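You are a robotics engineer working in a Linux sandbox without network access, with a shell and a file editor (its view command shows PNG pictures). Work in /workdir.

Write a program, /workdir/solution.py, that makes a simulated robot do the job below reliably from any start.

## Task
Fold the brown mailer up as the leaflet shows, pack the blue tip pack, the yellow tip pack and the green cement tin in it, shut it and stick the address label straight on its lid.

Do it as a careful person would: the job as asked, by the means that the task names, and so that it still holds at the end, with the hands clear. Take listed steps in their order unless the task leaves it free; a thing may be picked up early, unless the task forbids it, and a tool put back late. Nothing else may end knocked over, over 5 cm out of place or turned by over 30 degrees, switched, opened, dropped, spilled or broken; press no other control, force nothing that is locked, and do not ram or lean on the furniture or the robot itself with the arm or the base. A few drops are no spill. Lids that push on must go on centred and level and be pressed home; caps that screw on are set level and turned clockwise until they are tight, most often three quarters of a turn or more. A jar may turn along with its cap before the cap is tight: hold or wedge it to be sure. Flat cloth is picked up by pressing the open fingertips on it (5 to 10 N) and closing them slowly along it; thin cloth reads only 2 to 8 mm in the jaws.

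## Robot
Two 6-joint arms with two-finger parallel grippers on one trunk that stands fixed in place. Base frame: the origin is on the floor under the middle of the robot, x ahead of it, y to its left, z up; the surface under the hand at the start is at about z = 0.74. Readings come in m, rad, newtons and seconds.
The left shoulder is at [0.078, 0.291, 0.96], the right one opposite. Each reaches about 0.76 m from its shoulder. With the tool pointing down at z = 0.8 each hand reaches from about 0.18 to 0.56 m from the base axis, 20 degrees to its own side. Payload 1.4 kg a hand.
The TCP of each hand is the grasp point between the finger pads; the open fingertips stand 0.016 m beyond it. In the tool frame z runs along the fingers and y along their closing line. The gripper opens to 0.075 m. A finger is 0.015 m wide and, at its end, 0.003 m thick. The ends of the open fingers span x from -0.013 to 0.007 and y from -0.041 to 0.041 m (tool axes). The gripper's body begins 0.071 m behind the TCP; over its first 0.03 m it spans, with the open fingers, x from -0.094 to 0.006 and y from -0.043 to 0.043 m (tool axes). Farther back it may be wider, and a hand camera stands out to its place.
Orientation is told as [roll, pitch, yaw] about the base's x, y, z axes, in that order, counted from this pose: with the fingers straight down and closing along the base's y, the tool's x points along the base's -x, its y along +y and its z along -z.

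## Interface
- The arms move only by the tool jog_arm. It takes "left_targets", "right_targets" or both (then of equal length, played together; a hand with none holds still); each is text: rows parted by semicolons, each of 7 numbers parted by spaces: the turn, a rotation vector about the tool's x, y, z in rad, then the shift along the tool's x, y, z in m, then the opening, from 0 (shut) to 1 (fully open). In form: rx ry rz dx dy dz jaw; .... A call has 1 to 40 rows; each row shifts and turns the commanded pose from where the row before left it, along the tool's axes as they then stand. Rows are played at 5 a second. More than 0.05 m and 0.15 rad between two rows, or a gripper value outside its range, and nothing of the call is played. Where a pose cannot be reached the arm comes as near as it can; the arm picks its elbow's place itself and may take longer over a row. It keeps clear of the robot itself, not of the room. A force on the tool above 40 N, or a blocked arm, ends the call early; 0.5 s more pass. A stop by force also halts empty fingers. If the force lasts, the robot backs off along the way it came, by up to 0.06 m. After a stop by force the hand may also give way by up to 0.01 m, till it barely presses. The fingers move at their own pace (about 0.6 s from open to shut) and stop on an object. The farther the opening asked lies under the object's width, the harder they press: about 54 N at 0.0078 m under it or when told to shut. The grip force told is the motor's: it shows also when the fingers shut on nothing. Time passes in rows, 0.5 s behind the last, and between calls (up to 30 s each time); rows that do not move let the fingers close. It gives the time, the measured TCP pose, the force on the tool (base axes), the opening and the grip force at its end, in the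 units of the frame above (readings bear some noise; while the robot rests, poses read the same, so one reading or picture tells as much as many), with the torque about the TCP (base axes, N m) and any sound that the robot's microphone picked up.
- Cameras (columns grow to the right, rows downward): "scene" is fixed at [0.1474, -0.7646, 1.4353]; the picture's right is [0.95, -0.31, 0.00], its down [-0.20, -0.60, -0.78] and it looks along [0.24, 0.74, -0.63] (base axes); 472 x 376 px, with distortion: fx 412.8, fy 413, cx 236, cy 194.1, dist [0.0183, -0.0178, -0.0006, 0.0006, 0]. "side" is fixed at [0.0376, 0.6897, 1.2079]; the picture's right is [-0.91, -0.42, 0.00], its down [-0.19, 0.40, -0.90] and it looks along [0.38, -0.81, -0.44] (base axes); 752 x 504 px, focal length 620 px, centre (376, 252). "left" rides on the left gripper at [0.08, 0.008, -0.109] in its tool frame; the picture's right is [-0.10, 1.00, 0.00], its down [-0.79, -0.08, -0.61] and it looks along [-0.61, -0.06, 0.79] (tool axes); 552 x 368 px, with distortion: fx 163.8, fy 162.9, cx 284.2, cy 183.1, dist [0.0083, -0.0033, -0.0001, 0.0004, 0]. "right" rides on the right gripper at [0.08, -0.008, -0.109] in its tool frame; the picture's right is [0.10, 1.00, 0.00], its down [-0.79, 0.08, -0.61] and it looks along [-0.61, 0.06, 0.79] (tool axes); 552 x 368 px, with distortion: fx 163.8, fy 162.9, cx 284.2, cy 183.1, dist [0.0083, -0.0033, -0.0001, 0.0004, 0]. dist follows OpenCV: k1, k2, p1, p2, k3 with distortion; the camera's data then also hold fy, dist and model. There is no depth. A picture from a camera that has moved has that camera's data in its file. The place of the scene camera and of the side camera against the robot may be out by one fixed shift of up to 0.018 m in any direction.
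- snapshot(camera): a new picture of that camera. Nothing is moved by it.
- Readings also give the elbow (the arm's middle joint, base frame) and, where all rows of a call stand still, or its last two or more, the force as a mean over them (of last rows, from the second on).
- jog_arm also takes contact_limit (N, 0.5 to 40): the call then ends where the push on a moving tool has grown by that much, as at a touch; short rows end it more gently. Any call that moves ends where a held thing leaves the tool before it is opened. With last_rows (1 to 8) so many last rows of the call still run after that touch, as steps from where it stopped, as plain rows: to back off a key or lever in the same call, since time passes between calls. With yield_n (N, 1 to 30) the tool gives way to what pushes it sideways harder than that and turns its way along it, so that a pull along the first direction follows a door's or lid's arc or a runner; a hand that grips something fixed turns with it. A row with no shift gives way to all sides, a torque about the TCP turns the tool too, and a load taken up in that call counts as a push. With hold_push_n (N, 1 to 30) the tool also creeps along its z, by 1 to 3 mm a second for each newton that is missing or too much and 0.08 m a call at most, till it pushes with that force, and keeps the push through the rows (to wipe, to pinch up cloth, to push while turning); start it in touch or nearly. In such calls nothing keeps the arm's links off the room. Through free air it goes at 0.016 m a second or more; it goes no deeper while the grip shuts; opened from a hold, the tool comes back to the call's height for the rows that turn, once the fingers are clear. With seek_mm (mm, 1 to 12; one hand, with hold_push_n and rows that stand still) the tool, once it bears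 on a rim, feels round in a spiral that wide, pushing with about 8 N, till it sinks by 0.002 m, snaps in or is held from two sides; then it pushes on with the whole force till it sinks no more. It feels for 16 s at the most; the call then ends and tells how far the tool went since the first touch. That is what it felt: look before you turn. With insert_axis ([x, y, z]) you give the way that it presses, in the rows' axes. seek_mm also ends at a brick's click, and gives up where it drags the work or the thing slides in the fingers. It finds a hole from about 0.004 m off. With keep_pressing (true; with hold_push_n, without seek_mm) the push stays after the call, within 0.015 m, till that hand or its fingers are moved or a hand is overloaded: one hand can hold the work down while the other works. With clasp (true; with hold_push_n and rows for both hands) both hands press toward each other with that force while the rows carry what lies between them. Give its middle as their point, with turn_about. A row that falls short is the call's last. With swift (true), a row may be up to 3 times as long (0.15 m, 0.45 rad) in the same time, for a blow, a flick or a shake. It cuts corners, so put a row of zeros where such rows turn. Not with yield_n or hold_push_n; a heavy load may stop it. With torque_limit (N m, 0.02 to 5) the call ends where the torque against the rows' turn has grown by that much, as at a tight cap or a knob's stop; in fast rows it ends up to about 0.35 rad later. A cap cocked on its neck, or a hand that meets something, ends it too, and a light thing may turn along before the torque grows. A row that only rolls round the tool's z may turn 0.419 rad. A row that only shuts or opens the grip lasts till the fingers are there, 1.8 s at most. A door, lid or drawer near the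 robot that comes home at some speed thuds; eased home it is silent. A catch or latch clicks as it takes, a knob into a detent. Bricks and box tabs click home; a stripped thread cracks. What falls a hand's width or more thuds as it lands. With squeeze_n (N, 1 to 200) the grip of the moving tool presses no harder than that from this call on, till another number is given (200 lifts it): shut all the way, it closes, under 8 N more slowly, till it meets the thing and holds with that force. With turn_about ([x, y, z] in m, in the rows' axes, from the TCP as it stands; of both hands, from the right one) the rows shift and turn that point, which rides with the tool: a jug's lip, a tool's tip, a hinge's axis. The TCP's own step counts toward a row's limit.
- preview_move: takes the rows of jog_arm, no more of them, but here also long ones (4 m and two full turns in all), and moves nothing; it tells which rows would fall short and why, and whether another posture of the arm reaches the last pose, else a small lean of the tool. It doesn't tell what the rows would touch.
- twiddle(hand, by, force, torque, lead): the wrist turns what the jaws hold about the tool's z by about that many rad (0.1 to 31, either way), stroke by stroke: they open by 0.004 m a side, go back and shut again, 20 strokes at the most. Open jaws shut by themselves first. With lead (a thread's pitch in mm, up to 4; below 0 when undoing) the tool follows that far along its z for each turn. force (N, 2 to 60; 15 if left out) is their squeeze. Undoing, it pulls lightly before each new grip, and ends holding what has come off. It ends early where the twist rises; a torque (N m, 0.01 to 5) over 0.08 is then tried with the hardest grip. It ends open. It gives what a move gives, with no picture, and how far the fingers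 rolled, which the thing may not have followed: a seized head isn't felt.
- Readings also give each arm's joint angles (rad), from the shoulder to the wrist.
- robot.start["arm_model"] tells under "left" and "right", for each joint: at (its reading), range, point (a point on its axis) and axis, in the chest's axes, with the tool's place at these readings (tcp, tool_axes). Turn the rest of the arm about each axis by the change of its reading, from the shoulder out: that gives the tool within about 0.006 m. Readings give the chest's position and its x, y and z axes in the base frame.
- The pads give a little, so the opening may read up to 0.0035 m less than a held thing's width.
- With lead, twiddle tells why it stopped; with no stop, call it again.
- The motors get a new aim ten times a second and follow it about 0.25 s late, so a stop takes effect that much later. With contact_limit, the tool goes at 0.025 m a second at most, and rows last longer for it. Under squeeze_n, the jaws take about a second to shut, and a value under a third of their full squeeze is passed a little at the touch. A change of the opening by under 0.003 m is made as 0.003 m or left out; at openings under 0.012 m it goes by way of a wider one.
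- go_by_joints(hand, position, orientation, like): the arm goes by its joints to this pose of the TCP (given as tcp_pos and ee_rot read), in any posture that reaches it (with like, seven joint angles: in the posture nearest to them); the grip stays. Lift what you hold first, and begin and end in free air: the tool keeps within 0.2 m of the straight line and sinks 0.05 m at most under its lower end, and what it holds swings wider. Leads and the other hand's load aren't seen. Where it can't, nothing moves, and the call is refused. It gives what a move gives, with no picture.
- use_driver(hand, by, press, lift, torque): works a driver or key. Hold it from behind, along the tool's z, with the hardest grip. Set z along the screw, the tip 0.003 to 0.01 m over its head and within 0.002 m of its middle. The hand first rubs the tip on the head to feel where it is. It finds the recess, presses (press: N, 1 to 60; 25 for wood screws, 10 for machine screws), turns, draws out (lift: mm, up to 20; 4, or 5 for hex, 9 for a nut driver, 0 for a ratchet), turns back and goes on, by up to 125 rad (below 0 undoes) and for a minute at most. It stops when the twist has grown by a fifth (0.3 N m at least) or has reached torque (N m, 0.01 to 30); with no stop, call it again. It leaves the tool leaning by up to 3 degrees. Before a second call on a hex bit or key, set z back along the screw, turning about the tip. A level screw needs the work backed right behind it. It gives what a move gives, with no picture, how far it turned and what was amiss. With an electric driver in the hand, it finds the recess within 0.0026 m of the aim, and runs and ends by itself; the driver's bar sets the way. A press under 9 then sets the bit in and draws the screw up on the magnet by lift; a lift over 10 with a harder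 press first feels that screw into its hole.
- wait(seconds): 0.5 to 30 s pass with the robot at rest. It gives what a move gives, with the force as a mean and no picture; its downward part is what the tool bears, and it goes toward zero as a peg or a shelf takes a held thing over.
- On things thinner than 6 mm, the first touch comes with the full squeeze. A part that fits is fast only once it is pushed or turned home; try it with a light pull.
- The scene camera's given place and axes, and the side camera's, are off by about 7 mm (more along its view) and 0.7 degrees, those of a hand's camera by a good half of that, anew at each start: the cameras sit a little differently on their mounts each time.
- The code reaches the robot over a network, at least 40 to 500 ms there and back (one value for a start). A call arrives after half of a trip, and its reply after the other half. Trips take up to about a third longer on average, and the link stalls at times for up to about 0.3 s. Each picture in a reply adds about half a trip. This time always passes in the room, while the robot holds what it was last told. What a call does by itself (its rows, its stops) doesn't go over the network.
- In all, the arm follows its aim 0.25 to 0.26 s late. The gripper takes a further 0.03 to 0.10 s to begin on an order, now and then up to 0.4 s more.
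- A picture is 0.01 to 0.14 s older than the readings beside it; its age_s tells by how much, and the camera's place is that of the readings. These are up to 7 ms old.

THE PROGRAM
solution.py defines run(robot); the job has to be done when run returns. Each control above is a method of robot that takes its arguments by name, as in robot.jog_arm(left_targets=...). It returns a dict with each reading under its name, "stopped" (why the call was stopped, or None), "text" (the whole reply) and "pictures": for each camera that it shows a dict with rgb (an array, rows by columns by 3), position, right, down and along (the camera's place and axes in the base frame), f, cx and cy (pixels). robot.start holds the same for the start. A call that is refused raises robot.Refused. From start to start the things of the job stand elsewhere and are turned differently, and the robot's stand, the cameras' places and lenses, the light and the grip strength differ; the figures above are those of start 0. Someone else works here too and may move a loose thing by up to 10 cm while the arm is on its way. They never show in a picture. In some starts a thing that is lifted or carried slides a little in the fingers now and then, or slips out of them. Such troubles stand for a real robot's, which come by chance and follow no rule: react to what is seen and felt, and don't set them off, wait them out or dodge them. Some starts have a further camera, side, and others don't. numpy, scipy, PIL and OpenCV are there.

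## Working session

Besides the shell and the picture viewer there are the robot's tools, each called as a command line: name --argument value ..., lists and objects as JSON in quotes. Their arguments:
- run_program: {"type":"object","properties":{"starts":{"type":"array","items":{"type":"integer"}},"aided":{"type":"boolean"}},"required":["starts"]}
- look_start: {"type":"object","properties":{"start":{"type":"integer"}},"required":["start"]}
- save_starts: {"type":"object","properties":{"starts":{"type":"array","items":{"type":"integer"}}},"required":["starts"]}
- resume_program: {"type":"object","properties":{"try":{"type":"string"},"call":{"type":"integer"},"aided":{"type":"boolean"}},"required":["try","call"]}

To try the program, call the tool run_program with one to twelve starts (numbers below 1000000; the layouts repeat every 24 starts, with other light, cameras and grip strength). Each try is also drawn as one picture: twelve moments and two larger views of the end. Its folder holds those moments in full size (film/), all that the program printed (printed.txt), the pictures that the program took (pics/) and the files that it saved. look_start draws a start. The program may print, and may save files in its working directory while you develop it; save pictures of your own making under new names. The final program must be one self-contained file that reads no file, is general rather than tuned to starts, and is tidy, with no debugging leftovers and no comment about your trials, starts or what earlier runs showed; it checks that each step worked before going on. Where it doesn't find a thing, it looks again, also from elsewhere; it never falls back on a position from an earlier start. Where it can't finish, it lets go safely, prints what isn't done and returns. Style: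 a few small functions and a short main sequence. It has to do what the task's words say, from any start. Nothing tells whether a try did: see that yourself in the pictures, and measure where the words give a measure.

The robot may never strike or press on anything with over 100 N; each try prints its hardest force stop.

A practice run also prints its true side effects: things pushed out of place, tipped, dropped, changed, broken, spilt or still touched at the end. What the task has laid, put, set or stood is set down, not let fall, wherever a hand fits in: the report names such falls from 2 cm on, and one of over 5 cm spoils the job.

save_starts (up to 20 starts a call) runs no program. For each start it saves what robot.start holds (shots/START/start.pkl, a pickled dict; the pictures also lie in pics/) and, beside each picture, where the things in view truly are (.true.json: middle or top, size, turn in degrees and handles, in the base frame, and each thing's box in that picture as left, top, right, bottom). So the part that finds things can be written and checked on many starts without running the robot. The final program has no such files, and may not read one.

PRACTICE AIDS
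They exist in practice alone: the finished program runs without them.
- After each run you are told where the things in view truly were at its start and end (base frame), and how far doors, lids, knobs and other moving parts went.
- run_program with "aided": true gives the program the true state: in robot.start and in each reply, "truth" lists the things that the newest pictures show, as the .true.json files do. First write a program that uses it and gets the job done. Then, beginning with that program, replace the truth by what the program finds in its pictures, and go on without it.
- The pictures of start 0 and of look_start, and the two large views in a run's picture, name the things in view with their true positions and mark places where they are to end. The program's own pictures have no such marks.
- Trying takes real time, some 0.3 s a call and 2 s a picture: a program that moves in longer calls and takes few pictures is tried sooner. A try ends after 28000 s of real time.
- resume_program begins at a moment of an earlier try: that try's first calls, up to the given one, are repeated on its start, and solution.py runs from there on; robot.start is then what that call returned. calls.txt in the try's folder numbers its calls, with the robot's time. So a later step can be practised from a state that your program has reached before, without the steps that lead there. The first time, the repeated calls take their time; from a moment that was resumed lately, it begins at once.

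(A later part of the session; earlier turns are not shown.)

```bash
cd /workdir && cat src/d_see.py src/e_watch.py
```

```text
# ---------------------------------------------------------------- pictures

CREASES = list(PANELS)[1:]
FINGER_RIM = np.array([(.005, .0584, -.041), (.005, .0539, -.031), (.005, .0494, -.021), (.005, .0454, -.011), (.005, .0436, 0),
                       (.005, .0422, .008), (.005, .0409, .016), (.005, .0379, .016), (-.007, .0379, .016),
                       (-.0135, .0379, .008), (-.0205, .0379, 0), (-.0297, .0379, -.011)])


def flap(name):
    """A panel and all that hang on it."""
    return [name] + [part for child, panel in PANELS.items() if panel.parent == name for part in flap(child)]


def rim_samples():
    """Points along the edges of all panels: the panel, the point, the outward normal, and whether the edge is a cut one."""
    found = []
    for k, panel in enumerate(PANELS.values()):
        for a, b, normal in zip(panel.outline, np.roll(panel.outline, -1, 0), panel.normals):
            count = int((norm(b - a) - .004) / .005)
            for point in a + np.outer((np.arange(count) + 1) / (count + 1), b - a):
                cut = all(other.beside(point + normal * .001) > 0 for other in PANELS.values())
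                notch = abs(point[0]) < .014 and point[1] < -.12
                tab = abs(point[0]) > .249 and .017 < abs(point[1]) < .042
                if not notch:
                    found.append((k, point + tab * normal * .002, normal, cut))
    return [np.array(column) for column in zip(*found)]


RIM_PANEL, RIM_POINT, RIM_NORMAL, RIM_CUT = rim_samples()
MOVED_BY = np.array([[name in flap(hinge) for hinge in CREASES] for name in PANELS])


class Solid:
    """The mailer's panels as they stand in the room."""

    def __init__(self, pose, angles):
        frames = fold(angles).values()
        self.turns = pose[0] @ np.array([R for R, _ in frames])
        self.shifts = np.array([t for _, t in frames]) @ pose[0].T + pose[1]

    def depths(self, origin, rays, face=0):
        """How far each ray goes till it meets the middle of the card, or with face -1 or 1 its outer or inner face."""
        nearest = np.full(len(rays), np.inf)
        for panel, R, t in zip(PANELS.values(), self.turns, self.shifts):
            corners = (panel.outline + Z * face * CARD / 2) @ R.T + t - origin
            height = corners[0] @ R[:, 2]
            hit = np.flatnonzero((np.cross(corners, np.roll(corners, -1, 0)) * height @ rays.T).min(0) > 0)
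            nearest[hit] = np.minimum(nearest[hit], height / (rays[hit] @ R[:, 2]))
        return nearest

    def leverage(self, panels, points, pulls):
        """How far points of panels go along their pulls for a degree of each crease."""
        hinges = apply(self.turns, [p.hinge for p in PANELS.values()]) + self.shifts
        spins = apply(self.turns, [p.axis for p in PANELS.values()])
        return rad(dot(spins[1:], np.cross(points[:, None] - hinges[1:], pulls[:, None]))) * MOVED_BY[panels]


def balanced(rgb):
    """The picture with its grey things made neutral."""
    rgb = rgb.astype(np.float32)
    few = rgb[::4, ::4].reshape(-1, 3) + 1
    share = few / few.mean(1, keepdims=True)
    return rgb / np.median(share[(np.ptp(share, axis=1) < .24) & (few.max(1) < 245)], 0).astype(np.float32)


def sample(image, pixels):
    """Bilinear values at pixels [rows, columns, 2]; nan outside the picture."""
    return cv2.remap(image, pixels.astype(np.float32), None, cv2.INTER_LINEAR, borderValue=(np.nan,) * 4)


class View:
    """A picture and its camera. error is the part of the estimate that places the camera."""

    def __init__(self, name, picture, error, arm=None, q=None, effort=0):
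        self.name, self.error, self.arm, self.q, self.effort = name, error, arm, q, effort
        self.given = np.array(picture['position']), exp(log(np.c_[picture['right'], picture['down'], picture['along']]))
        self.lens = np.array([[picture['f'], 0, picture['cx']], [0, picture.get('fy', picture['f']), picture['cy']], [0, 0, 1]])
        self.dist, self.f = np.array(picture.get('dist', np.zeros(5)), float), picture['f']
        self.rgb = balanced(picture['rgb'])
        self.grey = self.rgb.mean(2)
        self.red = self.rgb[..., 0] - self.rgb[..., 2]
        self.brown = cv2.GaussianBlur(self.red / (3 * self.grey + 1), (0, 0), .7)
        self.wobble = np.repeat([.0006, .0025], 3) * (1 + 3 * np.any(effort) if arm else .3)
        self.jitter = np.zeros(6)
        self.locate()

    def locate(self):
        """Places the camera by the present estimate."""
        position, R = self.given
        if self.arm:
            (read, T0), (tcp, T) = self.arm.chain(self.q)[:2], self.arm.true(self.q, self.effort)[:2]
            position, R = tcp + T @ ((position - read) @ T0 + self.error[12:15]), T @ exp(self.error[15:]) @ T0.T @ R
        else:
            position, R = position + self.error[:3], exp(self.error[3:]) @ R
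        self.position, self.R = position + self.jitter[:3], exp(self.jitter[3:]) @ R

    def sensitivity(self):
        """The camera's shift and turn for a change in each of its errors."""
        columns, position, R = [], self.position, self.R
        for change in np.eye(len(self.error)) * 1e-5:
            self.error += change
            self.locate()
            self.error -= change
            columns.append(np.r_[self.position - position, log(self.R @ R.T)] / 1e-5)
        self.locate()
        return np.array(columns).T

    def project(self, points):
        """Pixels of points; those behind the camera land far outside the picture."""
        seen = (points - self.position) @ self.R
        x, y = (seen[..., k] / np.maximum(seen[..., 2], 1e-4) for k in (0, 1))
        (k1, k2, p1, p2, k3), r = self.dist, np.minimum(x * x + y * y, 5 if self.arm else 1)
        gain = 1 + r * (k1 + r * (k2 + r * k3))
        bent = np.stack([x * gain + 2 * p1 * x * y + p2 * (r + 2 * x * x), y * gain + p1 * (r + 2 * y * y) + 2 * p2 * x * y], -1)
        return np.where(seen[..., 2:] > .02, bent * self.lens.diagonal()[:2] + self.lens[:2, 2], -1e4)

    def mask(self, centres, radii):
        """Marks what the robot's spheres hide, and sorts a grid of rays into card and not card."""
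        step = round(self.grey.shape[1] / 140)
        pixels = np.stack(np.meshgrid(*(np.arange(0, n, step) for n in self.grey.shape[::-1])), -1)
        rays = unit(np.c_[cv2.undistortPoints(pixels.reshape(-1, 1, 2).astype(float), self.lens, self.dist)[:, 0],
                          np.ones(pixels.size // 2)])
        seen = (centres - self.position) @ self.R
        far = norm(seen, axis=1)
        cone = np.sqrt(np.maximum(1 - ((radii + .003) / far) ** 2, 0)) + (far < radii + .02)
        hidden = (rays @ unit(seen).T > cone).any(1).reshape(pixels.shape[:2]).astype(np.float32)
        hidden = cv2.warpAffine(hidden, np.eye(2, 3) * step, self.grey.shape[::-1]) > .3
        self.open = np.where(hidden | ((self.grey < 42) & (self.brown < .09)), np.nan, 1).astype(np.float32)
        votes = np.nan_to_num(np.clip((self.brown - .075) / .02, -1, 1) * self.open)[::step, ::step].ravel()
        self.rays, self.votes = rays[votes != 0], votes[votes != 0]

    def overlap(self, solid):
        """How much more card than background the picture shows where the mailer should be."""
        return self.votes[solid.depths(self.position, self.rays @ self.R.T) < np.inf].sum()

    def rim(self, solid):
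        """The mailer's edges that stand against the background: panels, points, and the outward way across the ray."""
        R = solid.turns[RIM_PANEL]
        points, normals, faces = apply(R, RIM_POINT) + solid.shifts[RIM_PANEL], apply(R, RIM_NORMAL), R[..., 2]
        rays = points - self.position
        out = unit(np.cross(np.cross(faces, normals), rays))
        out *= np.sign(dot(out, normals))[:, None]
        outmost = faces * (np.sign(dot(out, faces)) * CARD / 2)[:, None]
        points = points + outmost * np.where(RIM_CUT & (dot(normals, rays) < 0), -.45, 1)[:, None]
        reach = 4 * norm(rays, axis=1)[:, None] / self.f
        keep = np.isfinite(sample(self.open, self.project(points + out * [-reach, reach]))).all(0) & (abs(dot(out, normals)) > .12)
        for gap, face in (.0005, -1), (.0005, 1), (.003, 0), (reach, 0):
            keep &= solid.depths(self.position, rays + outmost + out * gap, face) == np.inf
        return RIM_PANEL[keep], points[keep], out[keep]

    def across(self, points, out):
        """Pixels of edge points, the edge's outward normals in the picture, and pixels per metre along them."""
        pixels = self.project(points)
        moved = np.stack([self.project(points + 1e-5 * way) - pixels for way in np.eye(3)], 1) / 1e-5
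        along = np.einsum('ni,nij->nj', np.cross(out, points - self.position), moved)
        normals = unit(along[:, ::-1] * [1, -1])
        pulls = apply(moved, normals)
        sign = np.sign(dot(pulls, out))[:, None]
        return pixels, normals * sign, pulls * sign

    def card_edges(self, pixels, normals, reach):
        """For each normal, the nearest offset within reach at which brown turns to grey; nan where there is none."""
        offsets = np.arange(-int(reach.max()) - 4, int(reach.max()) + 4.6, .5)
        brown, red, free = np.moveaxis(sample(np.dstack([self.brown, self.red, self.open]),
                                              pixels[:, None] + normals[:, None] * offsets[:, None]), -1, 0)
        i = np.arange(8, len(offsets) - 9)
        inside, outside = (brown[:, i - 8] + brown[:, i - 6]) / 2, (brown[:, i + 8] + brown[:, i + 6]) / 2
        middle = (red[:, i - 6] + red[:, i + 6]) / 2
        before, after = red[:, i] - middle, red[:, i + 1] - middle
        found = offsets[i] + .5 * before / np.maximum(before - after, 1e-6) + .225
        good = (before > 0) & (after <= 0) & (inside > .1) & (inside < .3) & (outside < inside - .07) & (outside < .09)
        good &= (free[:, i + 8] * free[:, i - 6] == 1) & (abs(found) < reach[:, None])
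        return np.where(good.any(1), found[np.arange(len(found)), np.where(good, abs(found), 99).argmin(1)], np.nan)

    def strength(self, name):
        """How much each pixel looks like the rim of a thing."""
        r, g, b = np.moveaxis(self.rgb / (3 * self.grey[..., None] + 30), -1, 0)
        if name == LABEL:
            return np.log(self.grey + 10) * self.open
        hue = {'blue': b - (r + g) / 2 - .03, 'yellow': np.minimum(2 * g - r - b, r - b) - .025, 'green': g - np.maximum(r, b) - .02}
        return np.clip(hue[name.split()[0]] / .12, 0, 1) * self.open

    def contrast(self, image, corners, width):
        """How much stronger an image is just inside the outline of a convex body than just outside it."""
        pixels = self.project(corners)
        if pixels.min() < -2000:
            return 0
        hull = cv2.convexHull(pixels.astype(np.float32))[:, 0]
        sides = np.roll(hull, -1, 0) - hull
        along = hull + sides * np.linspace(.05, .95, 12)[:, None, None]
        normals = unit(sides[:, ::-1] * [1, -1]) * max(width * self.f / norm(corners[0] - self.position), .8)
        return np.nansum((sample(image, along - normals) - sample(image, along + normals)) * norm(sides, axis=1))

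    def finger_shift(self):
        """How far the open fingers show from where the camera's mount puts them, in tool axes."""
        tcp, T = self.arm.true(self.q)[:2]
        ends = np.concatenate([np.stack([FINGER_RIM[:-1], FINGER_RIM[1:]], 1), np.stack([FINGER_RIM[1:], FINGER_RIM[:-1]], 1) * [1, -1, 1]])
        ends = np.repeat(ends, 3, 0) @ T.T + tcp
        points = ends[:, 0] + (ends[:, 1] - ends[:, 0]) * np.resize([.2, .5, .8], len(ends))[:, None]
        out, shift = np.cross(points - self.position, ends[:, 1] - ends[:, 0]), np.zeros(3)
        for reach in 12, 8, 4, 2, 2:
            pixels, normals, pulls = self.across(points + shift, out)
            offsets = np.arange(-reach - 3, reach + 3.1, .25)
            grey = sample(self.grey, pixels[:, None] + normals[:, None] * offsets[:, None])
            i = np.arange(8, len(offsets) - 8)
            rise = np.where(grey[:, i - 8] < 85, grey[:, i + 2] - grey[:, i - 2], 0) * np.exp(-(offsets[i] / reach / 2) ** 2)
            best = i[rise.argmax(1)]
            ramp = np.take_along_axis(grey, best[:, None] + np.arange(-6, 7), 1)
            contrast = ramp[:, -1] - ramp[:, 0]
            gaps = offsets[best] + (6.5 - np.clip((ramp - ramp[:, :1]) / np.maximum(contrast, 1)[:, None], 0, 1).sum(1)) / 4
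            clear = contrast > 25
            shift += robust_fit(pulls[clear], gaps[clear], np.ones(clear.sum()), reach / 4, np.eye(3) * 1e4, np.zeros(3))[0]
        return shift @ T


def robust_fit(J, gaps, weights, scale, information, pull):
    """The step that closes most gaps, against a prior that asks for pull; also its information and the gaps left."""
    step = np.zeros(len(pull))
    for _ in range(5):
        weighed = J.T * (weights / (1 + ((gaps - J @ step) / scale) ** 2))
        step = np.linalg.solve(weighed @ J + information, weighed @ gaps + information @ pull)
    return step, weighed @ J + information, gaps - J @ step


def climb(score, start, strides, rounds):
    """A pattern search for a higher score, with strides that halve from round to round."""
    best, top = np.array(start, float), score(np.array(start, float))
    for moves in (np.vstack([np.diag(strides), -np.diag(strides)]) / 2 ** k for k in range(rounds)):
        for _ in range(8):
            scores = [score(best + move) for move in moves]
            if max(scores) <= top:
                break
            best, top = best + moves[np.argmax(scores)], max(scores)
    return best, top




# ---------------------------------------------------------------- keeping track

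SLOTS = {'left': slice(0, 18), 'right': slice(18, 36), 'scene': slice(36, 42), 'side': slice(42, 48)}
POSE, BENDS = slice(48, 51), slice(51, 67)
ARM_DOUBT = np.r_[rad([.35, .35, .4, 2.5, 1.3, 1.2]), .01, .003, .003, rad([.1, .3, .1]), [.004] * 3, rad([.3] * 3)]
ARM_BIAS = np.eye(18)[10] * rad(-.85)
CAMERA_DOUBT = np.r_[[.015] * 3, rad([.8] * 3)]


def placed(x, y, yaw):
    return turn(Z, yaw), np.array([x, y, TABLE])


class Watcher(Mover):
    """Keeps one estimate, with its covariance, of the errors of arms and cameras and of the mailer's place and creases."""

    def __init__(self, robot):
        super().__init__(robot)
        self.state, self.things, self.locked, self.depth = np.zeros(BENDS.stop), {}, {}, .69
        self.arms = {hand: Arm(robot.start['arm_model'][hand], np.array(robot.start['chest position']), self.state[SLOTS[hand]])
                     for hand in HANDS}
        self.fixed = [name for name in ('scene', 'side') if name in robot.start['pictures']]
        self.forget()
        self.resume()

    def forget(self):
        """Sets the estimate back to a flat blank somewhere in front of the robot."""
        self.angles = dict.fromkeys(CREASES, 0.)
        self.state[:] = np.r_[ARM_BIAS, ARM_BIAS, np.zeros(12), .4, 0, -90, np.zeros(len(CREASES))]
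        self.cov = np.diag(np.r_[ARM_DOUBT, ARM_DOUBT, CAMERA_DOUBT, CAMERA_DOUBT, .02, .02, 4, np.ones(len(CREASES))] ** 2)

    @property
    def pose(self):
        return placed(*self.state[POSE])

    def blocks(self):
        """What the hands must keep off: the things found, and all that stands behind the work and beyond the feeder."""
        if LABEL not in self.things:
            return {'unknown': Block(np.array([.6, 0, TABLE]), 0, (.9, 2, .17))}
        label = self.things[LABEL]
        return {**self.things, 'feeder': feeder_under(label), 'leaflet': Block(np.array([self.depth + .2, -.4, TABLE]), 0, (.4, 1.3, .7)),
                'tools': Block(np.array([.6, label.centre[1] - .55, TABLE]), 0, (.9, .8, .18))}

    def view(self, name, reply=None):
        """A camera's picture, out of a reply or taken anew."""
        self.last = reply or self.robot.snapshot(camera=name)
        rider = ()
        if name in HANDS:
            force, spot = self.pose[0] @ self.felt(name).force, self.goal[name].spot
            rider = self.arms[name], self.joints(name), self.arms[name].effort(self.joints(name), force, spot) * self.goal[name].force.any()
        view = View(name, self.last['pictures'][name], self.state[SLOTS[name]], *rider)
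        view.mask(*map(np.concatenate, zip(*(self.arms[h].balls(self.joints(h), self.width(h)) for h in HANDS))))
        return view

    def rows(self, view, solid):
        """The rim points of a view, and how they move across the rim with the state and with the camera's jitter."""
        panels, points, out = view.rim(solid)
        pixels, normals, pulls = view.across(points, out)
        by_state, by_jitter = np.zeros((len(points), len(self.state))), -np.c_[pulls, np.cross(points - view.position, pulls)]
        by_state[:, SLOTS[view.name]] = by_jitter @ view.errors
        by_state[:, POSE] = np.c_[pulls[:, :2], rad(np.cross(points - self.pose[1], pulls)[:, 2])]
        by_state[:, BENDS] = solid.leverage(panels, points, pulls)
        return pixels, normals, norm(pulls, axis=1), by_state, by_jitter

    def refine(self, views, reaches=(2, 1, .5, .2, 0)):
        """Draws the estimate to the card's edges in the pictures. Gives the share of the edges that it has met."""
        self.state[BENDS] = [self.angles[name] for name in CREASES]
        prior, n = self.state.copy(), len(self.state)
        information = block_diag(np.linalg.inv(self.cov), *(np.diag(view.wobble ** -2) for view in views))
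        for view in views:
            view.errors = view.sensitivity()
        for reach in reaches:
            solid, parts = Solid(self.pose, self.angles), []
            for k, view in enumerate(views):
                pixels, normals, zoom, by_state, by_jitter = self.rows(view, solid)
                if len(pixels):
                    noise = np.hypot(.35, .0005 * zoom)
                    window = np.clip(reach * np.sqrt(dot(by_state @ self.cov, by_state)), 1.5 + 2 * noise, 30)
                    parts.append((np.c_[by_state, np.kron(np.eye(len(views))[k], by_jitter)], view.card_edges(pixels, normals, window),
                                  np.minimum(zoom / 1000, 1) / 3 / np.maximum(noise, window / 8) ** 2, np.maximum(noise, window / 4), noise))
            if not parts:
                return 0
            J, gaps, weights, scales, noise = map(np.concatenate, zip(*parts))
            met = np.isfinite(gaps)
            step, known, left = robust_fit(J[met], gaps[met], weights[met], scales[met], information,
                                           np.r_[prior - self.state, -np.ravel([view.jitter for view in views])])
            self.state += step[:n]
            self.angles.update(zip(CREASES, self.state[BENDS]))
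            for view, change in zip(views, step[n:].reshape(-1, 6)):
                view.jitter += change
                view.locate()
        self.cov = np.linalg.inv(known)[:n, :n]
        self.trace('count', len(gaps))
        return (abs(left) < 2.5 * noise[met]).sum() / max(len(gaps), 30)

    def unsettle(self, shift, spin, **bends):
        """Forgets the creases' old doubts, and allows for a slide of the mailer."""
        self.cov[BENDS], self.cov[:, BENDS] = 0, 0
        self.angles.update(self.locked)
        bends.update(dict.fromkeys(self.locked, .3))
        self.cov[BENDS, BENDS] = np.diag([bends.get(name, np.clip(abs(self.angles[name]) / 4, .7, 2.5)) ** 2 for name in CREASES])
        self.cov[POSE, POSE] += np.diag([shift, shift, spin]) ** 2

    def overlap(self, views, place=None, **angles):
        solid = Solid(self.pose if place is None else placed(*place), {**self.angles, **angles})
        return sum(view.overlap(solid) for view in views)

    def sight_fingers(self, views):
        """Places a hand's camera against its own open fingers, as these pictures show them."""
        view = views[0]
        tcp, T = view.arm.true(view.q)[:2]
        H = np.zeros((3, len(self.state)))
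        H[:, SLOTS[view.name]][:, 12:] = -np.c_[np.eye(3), np.cross(np.eye(3), (tcp - view.position) @ T).T]
        gain = self.cov @ H.T @ np.linalg.inv(H @ self.cov @ H.T + np.eye(3) * .0006 ** 2)
        self.state += gain @ np.median([view.finger_shift() for view in views], 0)
        self.cov -= gain @ H @ self.cov
        for view in views:
            view.locate()

    def scan(self, views, spans):
        """Sets each of some creases to the angle within its span that suits the pictures best."""
        for name, span in spans.items():
            marks, expected = steps(*span, 5), self.angles[name]
            scores = [self.overlap(views, **{name: a}) - 2 * np.sqrt(abs(a - expected)) for a in (expected, *marks)]
            self.angles[name] = (expected, *marks)[np.argmax(scores)]

    def search(self, views, spins=(-20, 0, 20)):
        """Finds the mailer anew, around the place where it was thought to be."""
        seeds = self.state[POSE] + list(product((-.07, 0, .07), (-.07, 0, .07), spins))
        seeds = sorted(seeds, key=partial(self.overlap, views))[-3:]
        place = max((climb(partial(self.overlap, views), seed, [.03, .03, 10], 4) for seed in seeds), key=lambda found: found[1])[0]
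        self.state[POSE] = place
        self.unsettle(.006, 2)

    def look(self, *names, spans=None):
        """Brings the estimate up to date with new pictures. Gives how far the mailer was from its expected place."""
        views, before = [self.view(name) for name in names], self.state[POSE].copy()
        self.scan(views, spans or {})
        self.unsettle(.004, 1.5, **dict.fromkeys(spans or {}, 5))
        kept = self.state.copy(), self.cov.copy(), dict(self.angles)
        met = self.refine(views)
        if met < .5:
            views += [self.view(name) for name in self.fixed if name not in names]
            self.state[:], self.cov, self.angles = deepcopy(kept)
            self.search(views)
            self.scan(views, spans or {})
            met = self.refine(views)
        if met < .7:
            self.state[:POSE.start], self.cov = kept[0][:POSE.start], kept[1]
        self.trace('look', views, met)
        return norm((self.state[POSE] - before) * [1, 1, rad(.2)])

    def spot(self, name, views):
        """A thing's rough place, from the pictures laid out on a level plane through it; None if it does not show."""
        thing, cell = Block(Z * (TABLE + (FEEDER[2] if name == LABEL else SIZES[name][2] * .7)), 0, (*SIZES[name][:2], 1)), .003
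        xs, ys = np.arange(.1, .9, cell), np.arange(*(-.65, -.05) if name == LABEL else (-.25, .6), cell)
        ground = xs[:, None, None] * U + ys[:, None] * V + thing.centre
        layers = np.array([sample(view.strength(name), view.project(ground)) for view in views])
        seen = np.isfinite(layers).sum(0)
        plan = np.nansum(layers, 0) / np.maximum(seen, 1)
        plan = np.where(seen > 0, plan, np.median(plan[seen > 0]) if seen.any() else 0).astype(np.float32)
        patch = np.arange(-35, 36)[:, None, None] * cell * U + np.arange(-35, 36)[:, None] * cell * V + thing.centre
        found = []
        for yaw in range(-140, -39, 5) if name == LABEL else [0] if name == TIN else range(0, 180, 10):
            gap = thing._replace(yaw=yaw).gaps(patch)
            rim, rest = abs(gap + .002) < .005, ((gap > .012) & (gap < .022)) | ((gap < -.014) & (name != TIN))
            if name == LABEL:
                rim, rest = gap < 0, (gap > .003) & (feeder_under(thing._replace(yaw=yaw)).gaps(patch - Z * .03) < 0)
            scores = cv2.filter2D(plan, -1, (rim / rim.sum() - rest / rest.sum()).astype(np.float32))
            i, j = np.unravel_index(scores.argmax(), scores.shape)
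            found.append((scores[i, j], xs[i], ys[j], yaw))
        score, *place = max(found)
        self.trace('spot', name, score)
        return place if score > (.35 if name == LABEL else .15) else None

    def find(self, name, views, near=None):
        """Finds a thing in the pictures; a view from near by has the last word on its place."""
        place = self.spot(name, views)
        if place is None:
            raise Failed(f'the {name} is not to be seen')
        thing = Block(Z * (TABLE + (FEEDER[2] if name == LABEL else SIZES[name][2] / 2)), 0, SIZES[name])
        for width, chosen in (.005, views), (.0025, views), (.0015, [near] if near else views):
            images = [view.strength(name) for view in chosen]

            def score(place):
                return sum(view.contrast(image, thing.moved(*place).corners(), width) for view, image in zip(chosen, images))
            place = climb(score, place, np.array([1, 1, 1000 * (name != TIN)]) * width, 4)[0]
        self.things[name] = thing.moved(*place)
        self.trace('found', name)
```

```bash
cd /workdir && cat src/f_hand.py src/g_place.py src/z_main.py tools/dev.py tools/dry.py
```

```text
# ---------------------------------------------------------------- handling

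SURVEY = [(.36, .12, .90, 10, 0, 0), (.42, .02, .87, 35, 0, 60), (.33, .03, .88, 25, 35, -70), (.45, .16, .88, 40, -30, 0),
          (.30, .10, .87, 15, -35, 90), (.38, -.04, .87, 45, 10, -30), (.32, .20, .92, 25, 20, -100)]
LOOKOUTS = [(.36, .3, .95, 35, 0, 0), (.25, .25, .95, 0, 0, 60), (.45, .2, .97, 50, 20, 0)]


class Handler(Watcher):
    """Moves that all steps share."""

    def hover(self, hand, x, y, z, tilt, swing=0, roll=0, jaw=OPEN):
        """Travels to a place given for the left hand, or to its mirror image for the right one."""
        (R, t), arm = self.pose, self.arms[hand]
        place = np.array([x, y * arm.side, z])
        out = turn(Z, swing * arm.side) @ unit((place - arm.foot) * [1, 1, 0])
        hand_axes = axes(out * np.sin(rad(tilt)) - Z * np.cos(rad(tilt)), -out) @ turn(Z, roll * arm.side)
        self.travel(hand, Aim(place, hand_axes, jaw).moved(R.T, -R.T @ t))

    def leave(self, hand):
        """Takes a pressing hand off its work."""
        if self.goal[hand].force.any():
            slack = self.aim(hand).but(force=NONE)
            self.move(**{hand: [slack, slack.by(Z * .01), slack.by(unit(Z - slack.R[:, 2]) * .05)]})

    def park(self, *hands):
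        """Puts hands up on their own sides."""
        for hand in hands:
            self.leave(hand)
            self.hover(hand, .3, .3, .97, 17, jaw=self.goal[hand].jaw)

    def approach(self, hand, aim, look=True):
        """Travels to an aim, once the other hand has made room for it, and sees that the mailer is still there."""
        other = OTHER[hand]
        there = self.arms[hand].balls(self.solve(hand, [aim])[0][0], aim.jaw)
        busy = self.goal[other].force.any() or self.goal[other].jaw == 0
        if not busy and gap_between(there, self.arms[other].balls(self.joints(other), OPEN)) < .04:
            self.park(other)
        self.leave(hand)
        self.travel(hand, aim)
        if look and self.look(hand) > .018:
            raise Failed('the mailer has moved')

    def touch_down(self, hand, aim, push=6, look=True):
        """Comes down gently on an aim, and presses."""
        self.approach(hand, aim.by(Z * .045), look)
        self.move(**{hand: [aim.by(Z * h, force=NONE) for h in (.008, .004, .001, -.001)] + [aim.but(force=aim.force * Z)]}, push=push)

    def grasped(self, hand, low=.0008, high=.005):
        self.trace('pinch', hand)
        if not low < self.width(hand) < high:
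            raise Failed(f'the {hand} hand missed its grip')

    def pinch(self, hand, aim, way=None, high=.005):
        """Comes in along the fingers, or from another way, and shuts them on card."""
        aim = aim.on(TIP).but(force=NONE, jaw=.03)
        self.approach(hand, aim.by(-aim.R[:, 2] * .055 if way is None else way))
        self.move(**{hand: [aim, aim.but(jaw=0)]}, step=.012, squeeze=200)
        self.grasped(hand, high=high)

    def let_go(self, hand, jaw=.03, back=.055):
        aim = self.felt(hand).on(TIP).but(force=NONE)
        self.move(**{hand: [aim, aim.but(jaw=jaw), aim.by(-aim.R[:, 2] * back, jaw=jaw)]})

    def back_off(self):
        """Frees the hands from whatever they touch, and parks them."""
        for hand in sorted(HANDS, key=self.holding):
            if self.felt(hand).tcp[2] < .21:
                with suppress(Failed):
                    self.let_go(hand, np.clip(self.width(hand) + .01, .025, OPEN))
        for hand in sorted(HANDS, key=lambda hand: -self.felt(hand).tcp[2]):
            with suppress(Failed):
                self.park(hand)

    def stands(self, hand, spots, brace=NONE, height=CARD):
        """Ways for a hand to press the mailer down with both fingertips, each as hard as the soft arm may."""
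        arm, (R, t) = self.arms[hand], self.pose
        costs, aims = [], []
        for (cost, spot), tilt, swing, flip in product(spots, (12, 28, 42), range(-120, 121, 30), (0, 180)):
            out = turn(Z, swing) @ unit(((t - arm.foot) @ R + [*spot, 0]) * [1, 1, 0])
            hand_axes = axes(out * np.sin(rad(tilt)) - Z * np.cos(rad(tilt)), -out) @ turn(Z, flip)
            costs.append(cost)
            aims.append(Aim([*spot, height], hand_axes, .03, brace - 25 * Z, TOE if flip else HEEL))
        q = self.solve(hand, aims)[0]
        forces = np.maximum(25 * np.minimum(*(bearable(arm.effort(q, R @ f - 25 * Z)) for f in (NONE, 1.3 * brace))), 13)
        slacks = arm.slack(self.solve(hand, [aim.by(Z * .05) for aim in aims])[0])
        return [(cost + (25 - f) / 40, [aim.but(force=brace - f * Z)])
                for cost, aim, f, slack in zip(costs, aims, forces, slacks) if slack > 0]

    def team(self, hand, options, states, touch, spots, brace=NONE):
        """Picks one of the options for a hand's work, and has the other hand hold the mailer down for it."""
        other = OTHER[hand]
        work = self.rank(hand, options, states, touch, keep=40)
        stands = self.stands(other, spots, brace)
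        held = self.aim(other).but(force=brace + self.aim(other).force * Z)
        if self.holding(other):
            stands += [(cost - .25, [held]) for cost, spot in spots if norm(held.p[:2] - spot) < .015]
        choice, stand = self.pair(work, self.rank(other, stands, states, keep=60))
        if stands[stand][1][0] is not held:
            self.leave(hand)
            self.touch_down(other, stands[stand][1][0])
        return choice

    def pick(self, hand, options, states, touch, later=None):
        """Picks one of the options for a hand's work next to the other hand, which may go to a later aim meanwhile."""
        beside = [self.aim(OTHER[hand])] + [later or self.aim(OTHER[hand])] * (len(options[0][1]) - 1)
        other = self.rank(OTHER[hand], [(0, beside)], [{}])[0]._replace(grade=1.1)
        return self.pair(self.rank(hand, options, states, touch, keep=40), [other])[0]

    def check(self, name, expected, least):
        """Looks whether a crease that has just been bent has stayed so."""
        self.angles[name] = expected
        self.look(*HANDS, 'scene', spans={name: (0, expected + 20)})
        if self.angles[name] < least:
            raise Failed(f'the {name} has not stayed up')

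    def persist(self, step, *creases, tries=4):
        """Runs a step. If it fails, the hands back off, look at the creases in question and try again."""
        for self.attempt in range(tries):
            try:
                return step()
            except Failed as trouble:
                if self.attempt == tries - 1:
                    raise
                print(f'Trying again, as {trouble}.')
            self.back_off()
            for _ in range(2):
                self.look(*HANDS, *self.fixed, spans={name: (0, 110) for name in creases if name not in self.locked})

    def calibrate(self):
        """Finds the flat blank, and learns the errors of arms and cameras from pictures of it."""
        self.forget()
        views = [self.view(name) for name in (*HANDS, *self.fixed)]
        self.search(views, range(-180, 180, 30))
        self.state[POSE][2] = (self.state[POSE][2] + 270) % 360 - 270
        self.unsettle(.02, 4)
        for hand in HANDS:
            self.park(OTHER[hand])
            for place in SURVEY:
                self.hover(hand, *place)
                views.append(self.view(hand))
            self.sight_fingers([view for view in views if view.name == hand])
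        self.park('right')
        met = self.refine(views, (2, 1.5, 1, .5, .25, .1, 0, 0))
        self.trace('look', views, met)
        if met < .8:
            raise Failed('the flat mailer is not to be made out')

    def locate(self, name):
        """Finds a thing with all cameras, if need be from other places."""
        hand = 'right' if name == LABEL else 'left'
        for place in LOOKOUTS:
            with suppress(Failed):
                return self.find(name, [self.view(camera) for camera in (hand, *self.fixed)])
            self.hover(hand, *place)
        self.find(name, [self.view(hand)])

    def sight(self, hand, name):
        """Looks at a thing from near by, and sees that it is still where it was."""
        before, view = self.things[name], self.view(hand)
        self.find(name, [view, self.view('scene')], view)
        if norm(self.things[name].centre - before.centre) > .02:
            raise Failed(f'the {name} has moved')

    def place_of(self, name):
        """A thing's middle and turn in the mailer's frame."""
        (R, t), thing = self.pose, self.things[name]
        return (thing.centre - t) @ R, thing.yaw - self.state[POSE][2]


# ---------------------------------------------------------------- making room

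OUTLINE = RIM_POINT[RIM_CUT]
HANDLES = [(0, 'outer', .135, 0), (0, 'back ear', .118, .09), (0, 'front ear', .118, -.09), (.2, 'base', .07, 0), (.25, 'back', .07, .09)]


def leaning(tilt, yaw=0):
    """Tool axes with the jaws level and the fingers pointing down and ahead."""
    return turn(Z, yaw) @ turn(U, tilt) @ axes(-Z, -V)


def outline_at(place, points=OUTLINE):
    R, t = placed(*place)
    return points @ R.T + t


class Placer(Handler):
    def shift(self, name, goal, square=False):
        """Slides an item to a place with two fingertips on its top; with square, it is turned to lie fore and aft."""
        def ways():
            (centre, yaw), (R, t) = self.place_of(name), self.pose
            out = unit((centre - (self.arms['left'].foot - t) @ R) * [1, 1, 0])
            heading, spin = deg(np.arctan2(-out[0], out[1])), (-yaw % 180 - 90) * (square and name != TIN)
            start, end = (p * [1, 1, 0] - .008 * out + Z * SIZES[name][2] for p in (centre, (goal - t) @ R))
            pull = 2 * unit(end - start) - 5 * Z
            return [(tilt / 300 + abs(swing) / 200 + (1 - share) * abs(spin) / 200,
                     [Aim(start, leaning(tilt, heading + swing), .022, pull, HEEL),
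                      Aim(end, leaning(min(tilt, 25) if square else tilt, heading + swing + share * spin), .022, pull, HEEL)])
                    for tilt, swing, share in product((5, 20, 35, 45, 50, 55), (-30, -15, 0, 15, 30), (1, .5, 0))]
        best = self.rank('left', ways(), [{}], [name, 'leaflet'])[0]
        self.trace('pair', best, best)
        self.approach('left', ways()[best.index][1][0].by(Z * .045), look=False)
        self.sight('left', name)
        start, end = ways()[best.index][1]
        self.move(left=[start.by(Z * h, force=NONE) for h in (.008, .004, .001)] + [start.but(force=-5 * Z), start, end], step=.015, push=3)
        self.leave('left')
        self.things[name] = self.things[name].moved(*goal[:2], self.things[name].yaw)
        self.locate(name)

    def slide(self, *path):
        """Drags the mailer through some places, with the fingertips of both hands on it."""
        flat = [name for name, (R, _) in fold(self.angles).items() if R[2, 2] > .997]
        options, ranked, here = {}, [], self.state[POSE].copy()
        for hand, s in SIDES.items():
            stands = self.stands(hand, [(cost, (s * u, v)) for cost, name, u, v in HANDLES if name in flat or f'{hand} {name}' in flat])
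            stands = [(cost, [aim.but(force=-7 * Z)]) for cost, (aim,) in stands]
            self.state[POSE] = path[-1]
            try:
                options[hand] = [(end.cost + 1.1 - end.grade, stands[end.index][1]) for end in self.rank(hand, stands, [{}], keep=100)]
            finally:
                self.state[POSE] = here
            ranked.append(self.rank(hand, options[hand], [{}], keep=30))
        aims = {hand: options[hand][k][1][0] for hand, k in zip(SIDES, self.pair(*ranked))}
        for hand in HANDS:
            self.touch_down(hand, aims[hand], push=3)
        (R, t), places = self.pose, [self.state[POSE], *path]
        moves = [(R.T @ T, (s - t) @ R) for a, b in zip(places, places[1:]) for T, s in starmap(placed, np.linspace(a, b, 5)[1:])]
        ways = {hand: [aim] + [aim.moved(*move) for move in moves] for hand, aim in aims.items()}
        self.move(step=.01, push=3, **{hand: [b.but(force=b.force + 3 * unit(b.p - a.p)) for a, b in zip(way, way[1:])] + way[-1:]
                                       for hand, way in ways.items()})
        self.move(**{hand: way[-1].by((way[-1].p - self.felt(hand).p) * [1, 1, 0]) for hand, way in ways.items()})
        self.state[POSE] = path[-1]
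        for hand in HANDS:
            self.leave(hand)
        self.unsettle(.006, 2)
        self.look(*HANDS, 'scene')

    def astray(self):
        return norm((self.state[POSE] - self.home) * [1, 1, rad(.15)])

    def settle(self):
        """Brings the mailer back if it has been moved off its working place."""
        if self.astray() > .025:
            self.slide(self.home)

    def lay_out(self):
        for name in (LABEL, *ITEMS):
            self.locate(name)
        self.home = np.array(HOME)
        self.slide(self.home)


# ---------------------------------------------------------------- the job

def fold_up(bot):
    bot.persist(bot.calibrate)
    bot.persist(bot.lay_out)
    bot.persist(bot.stand_front, 'front', 'right front ear', tries=6)
    for hand in 'right', 'left':
        bot.persist(partial(bot.turn_front_ear, hand), hand + ' front ear')
    for hand in 'left', 'right':
        bot.persist(partial(bot.stand_back_ear, hand), hand + ' back ear')
    for hand in 'right', 'left':
        bot.persist(partial(bot.start_side, hand), hand + ' outer', hand + ' inner')
    bot.persist(bot.close_right, 'back', 'front', *flap('right outer'))
    bot.persist(bot.close_left, *flap('left outer'))


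def shut(bot):
    bot.persist(bot.bend_right_wing, 'right wing')
    bot.persist(bot.bend_left_wing_and_tuck, 'left wing', 'tuck')
    bot.persist(bot.shut_lid, 'lid', 'tuck')


def label(bot):
    bot.persist(bot.take_label)
    bot.stick_label()
    bot.persist(bot.press_label)


def run(robot):
    bot = Labeller(robot)
    job = [('fold the mailer', fold_up), ('pack it', Packer.pack_all), ('shut it', shut), ('label it', label)]
    try:
        while job:
            job[0][1](bot)
            job.pop(0)
    except (Failed, robot.Refused) as trouble:
        print(f'Not done, as {trouble}:', ', '.join(name for name, _ in job))
    bot.back_off()


import os, pickle, re, time
np.set_printoptions(precision=2,suppress=True,linewidth=200)
def mm(v): return '['+' '.join('%d'%x for x in np.round(np.array(v)*1e3))+']'
def pname(n):
    n=n[13:]
    return {'front wall':'front','back wall':'back'}.get(n) or n.replace(' wall top',' top').replace(' wall','').replace('lid wing','wing').replace('tuck flap','tuck').replace('lid tuck','tuck')
def short(n): return ''.join(w[0] for w in n.split()) if ' ' in n else n[:2].upper()
def notes(r): return ' // '.join(l for l in r['text'].split('\n') if l and not l.startswith(('t:','left_','right_','chest','left joints','right joints','stops so far')))
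LOG=[None]
def say(*a):
    if LOG[0] is None: LOG[0]=open('log.txt','a',buffering=1)
    print(*a,file=LOG[0])
class Count:
    def __init__(s,r,n): s.r=r; s.n=n; s.start=r.start; s.Refused=r.Refused; s.truth={}
    def __getattr__(s,name):
        def f(**k):
            s.n+=1; r=getattr(s.r,name)(**k)
            if name=='snapshot':
                s.truth.update({t['name']:t for t in r.get('truth',[])})
                os.makedirs('views',exist_ok=True); pic=r['pictures'][k['camera']]
                pickle.dump((k['camera'],{**r,'pictures':{k['camera']:{**pic,'rgb':cv2.imencode('.png',pic['rgb'])[1]}}},s.bot.dump()),open('views/%03d.pkl'%s.n,'wb'))
            else:
                s.truth={}
                if notes(r): say('  NOTE',s.n,notes(r)[:160])
            return r
        return f
class Done(Exception): pass
class Dev(Labeller):
    first=last=ck=None; off=np.zeros(3); n_edges=0; stage=0; dry=False
    def __init__(s,robot):
        start=robot.start; s.robot=Count(robot,0); s.robot.bot=s; s.skip=0
        if s.ck:
            d=pickle.load(open(s.ck,'rb')); s.robot.start={**start,'arm_model':d['am'],'pictures':dict.fromkeys(d['fixed']),'chest position':d['chest']}
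        Labeller.__init__(s,s.robot); s.am=s.robot.start['arm_model']; s.chest=s.robot.start['chest position']
        if s.ck: s.restore(d); s.skip=s.stage+1; s.stage=0
    def dump(s):
        d={k:v for k,v in vars(s).items() if k not in('robot','arms','goal','things','last','skip')}
        return deepcopy(dict(d,goal={h:vars(g) for h,g in s.goal.items()},things={n:tuple(b) for n,b in s.things.items()},load=s.arms['left'].load,n=s.robot.n))
    def restore(s,d):
        d=deepcopy(d); s.state[:]=d.pop('state'); s.robot.n=d.pop('n'); s.arms['left'].load=d.pop('load'); s.goal={h:Aim(**g) for h,g in d.pop('goal').items()}; s.things={n:Block(*b) for n,b in d.pop('things').items()}; vars(s).update(d)
    def persist(s,step,*a,**k):
        s.stage+=1
        if s.stage<s.skip: return
        name=getattr(step,'__name__',None) or step.func.__name__+' '+str(step.args[0])
        say('==',s.stage,name,'call',s.robot.n,'t',s.last['t'])
        def logged():
            try: return step()
            except Failed as e: say('  FAILED',s.robot.n,e); raise
        Labeller.persist(s,logged,*a,**k)
        if not s.dry: pickle.dump(s.dump(),open('ck%d.pkl'%s.stage,'wb'))
        if s.stage==s.stop: raise Done
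    def tell(s,h):
        f=s.felt(h); return '%s %s d%s F%s w%.1f'%(h[0],mm(f.p),mm(f.p-s.aim(h).p),mm(f.force/1e3),s.width(h)*1e3)
    def follow(s,hand,at,marks,*a):
        try: Labeller.follow(s,hand,at,marks,*a)
        finally: say('  follow',round(marks[-1]),s.tell(hand))
    def trace(s,kind,*a):
        T=s.robot.truth
        if kind=='count': s.n_edges=a[0]
        elif kind=='step': pass
        elif kind=='travel':
            if a[2].max()>.4: say('  travel',*a[:3])
        elif kind=='pair':
            gap=min(gap_between(a[0].true,a[1].true).min(),gap_between(a[0].told,a[1].told).min()) if a[0] is not a[1] else .099
            say('  pair',a[0].index,a[1].index,'%.2f'%a[0].margins[0],mm(a[0].margins[1:]),'%.2f'%a[1].margins[0],mm(a[1].margins[1:]),mm([gap]))
        elif kind=='look':
            m=T.get('brown mailer'); A={pname(n):t['now'] for n,t in T.items() if 'now' in t}; e=''
            if m:
                d=s.state[POSE]-[*m['centre'][:2],m['yaw']]
                if len(a[0])>8: s.off=d; say('  offsets',*(deg(s.arms[h].error[:6]).round(1) for h in HANDS),d)
                d=d-s.off; e='err%s %.1f'%(mm(d[:2]),d[2])+(' TILT %g'%m['tilt'] if m['tilt'] else '')
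            say('  look',s.robot.n,''.join(v.name[0] if v.name!='side' else 'S' for v in a[0][:5]),'q%.2f n%d'%(a[1],s.n_edges),mm(s.state[48:50]),'%.1f'%s.state[50],e,
                ' '.join('%s%.0f'%(short(n),s.angles[n])+('(%.0f)'%A[n] if n in A else '') for n in CREASES if n not in s.locked and (abs(s.angles[n])>2.5 or abs(A.get(n,0))>2.5)))
        elif kind=='found':
            b,t=s.things[a[0]],T.get(a[0]); say('  found',short(a[0]),'%.2f'%s.score,mm(b.centre[:2]),'%.0f'%b.yaw,*(['err',mm((b.centre-t['centre'])[:2]-s.off[:2]),'%.1f'%((b.yaw-t['yaw']-s.off[2]+90)%180-90)] if t else []))
        elif kind=='spot': s.score=a[1]
        elif a[0] in HANDS: say('  '+kind,s.robot.n,s.tell(a[0]))
        else: say('  '+kind,*a)
Dev.stop=0
def develop(source=None,stage=0,stop=0):
    def run(robot):
        start=os.getcwd().split('start')[-1]; Dev.stop=stop; Dev.ck=source and f'/workdir/runs/{source}_start{start}/ck{stage}.pkl'
        bot=Dev(robot)
        try:
            fold_up(bot); Packer.pack_all(bot) if bot.skip<=16 else setattr(bot,'stage',16); shut(bot); label(bot); bot.back_off(); say('DONE',bot.last['t'])
            for c in bot.fixed: bot.view(c)
        except Done: say('STOP',bot.robot.n)
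        except Failed as e: print('FAILED at stage',bot.stage,e)
    return run
import sys,pickle,glob,json,time,os,io
for f in sorted(glob.glob('/workdir/src/[a-z]_*.py'))+['/workdir/tools/dev.py']: exec(compile(open(f).read(),f,'exec'))
def things(s): return {t['name']:t for f in glob.glob(f'/workdir/shots/{s}/pics/*.true.json') for t in json.load(open(f))['things']}
class Fake:
    Refused=KeyError
    def __init__(s,start): s.start=pickle.load(open(f'/workdir/shots/{start}/start.pkl','rb')); s.start.update(text='',stopped=None)
    def __getattr__(s,n): return lambda **k:s.start
class Dry(Dev):
    dry=True; roomy=False
    def joints(s,h): return s.wanted[h] if h in s.wanted else Dev.joints(s,h)
    def look(s,*a,**k): s.angles.update(s.locked); return 0
    def view(s,*a): pass
    def grasped(s,*a,**k): pass
    def inside(s,n): s.travel('left', Aim([0, .02, .13], leaning(15), OPEN)); return True
    def sight(s,*a): pass
    def shove(s,*a): s.clicks+=1
    def locate(s,n):
        t=s.T[n]; s.things.setdefault(n,Block(np.array(t['centre']),t['yaw'],SIZES[n]))
    def shift(s,n,goal,square=False):
        say('  shift',n,mm(s.things[n].centre),mm(goal)); Dev.shift(s,n,goal,square)
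        if square: s.things[n]=s.things[n]._replace(yaw=0)
    def calibrate(s):
        m=s.T['brown mailer']; s.state[POSE]=*m['centre'][:2],m['yaw']
        for h in HANDS:
            s.park(OTHER[h])
            for p in SURVEY: s.hover(h,*p)
        s.park('right')
    def back_off(s): raise Done
def dry(start,stop=0,setup=None):
    LOG[0]=io.StringIO(); Dry.stop=stop; b=Dry(Fake(start)); b.T=things(start)
    if setup: setup(b)
    try: fold_up(b); b.pack_all(); shut(b); label(b); say('DONE')
    except Done: pass
    except Failed as e: say('FAILED',e)
    return LOG[0].getvalue()
if __name__=='__main__':
    HOME=.418,0,-90; t=time.time()
    print('\n'.join(l for l in dry(int(sys.argv[1])).split('\n') if l.startswith(('==','  pair','  travel','  FAIL','FAIL','DONE','  shift'))),time.time()-t)
```

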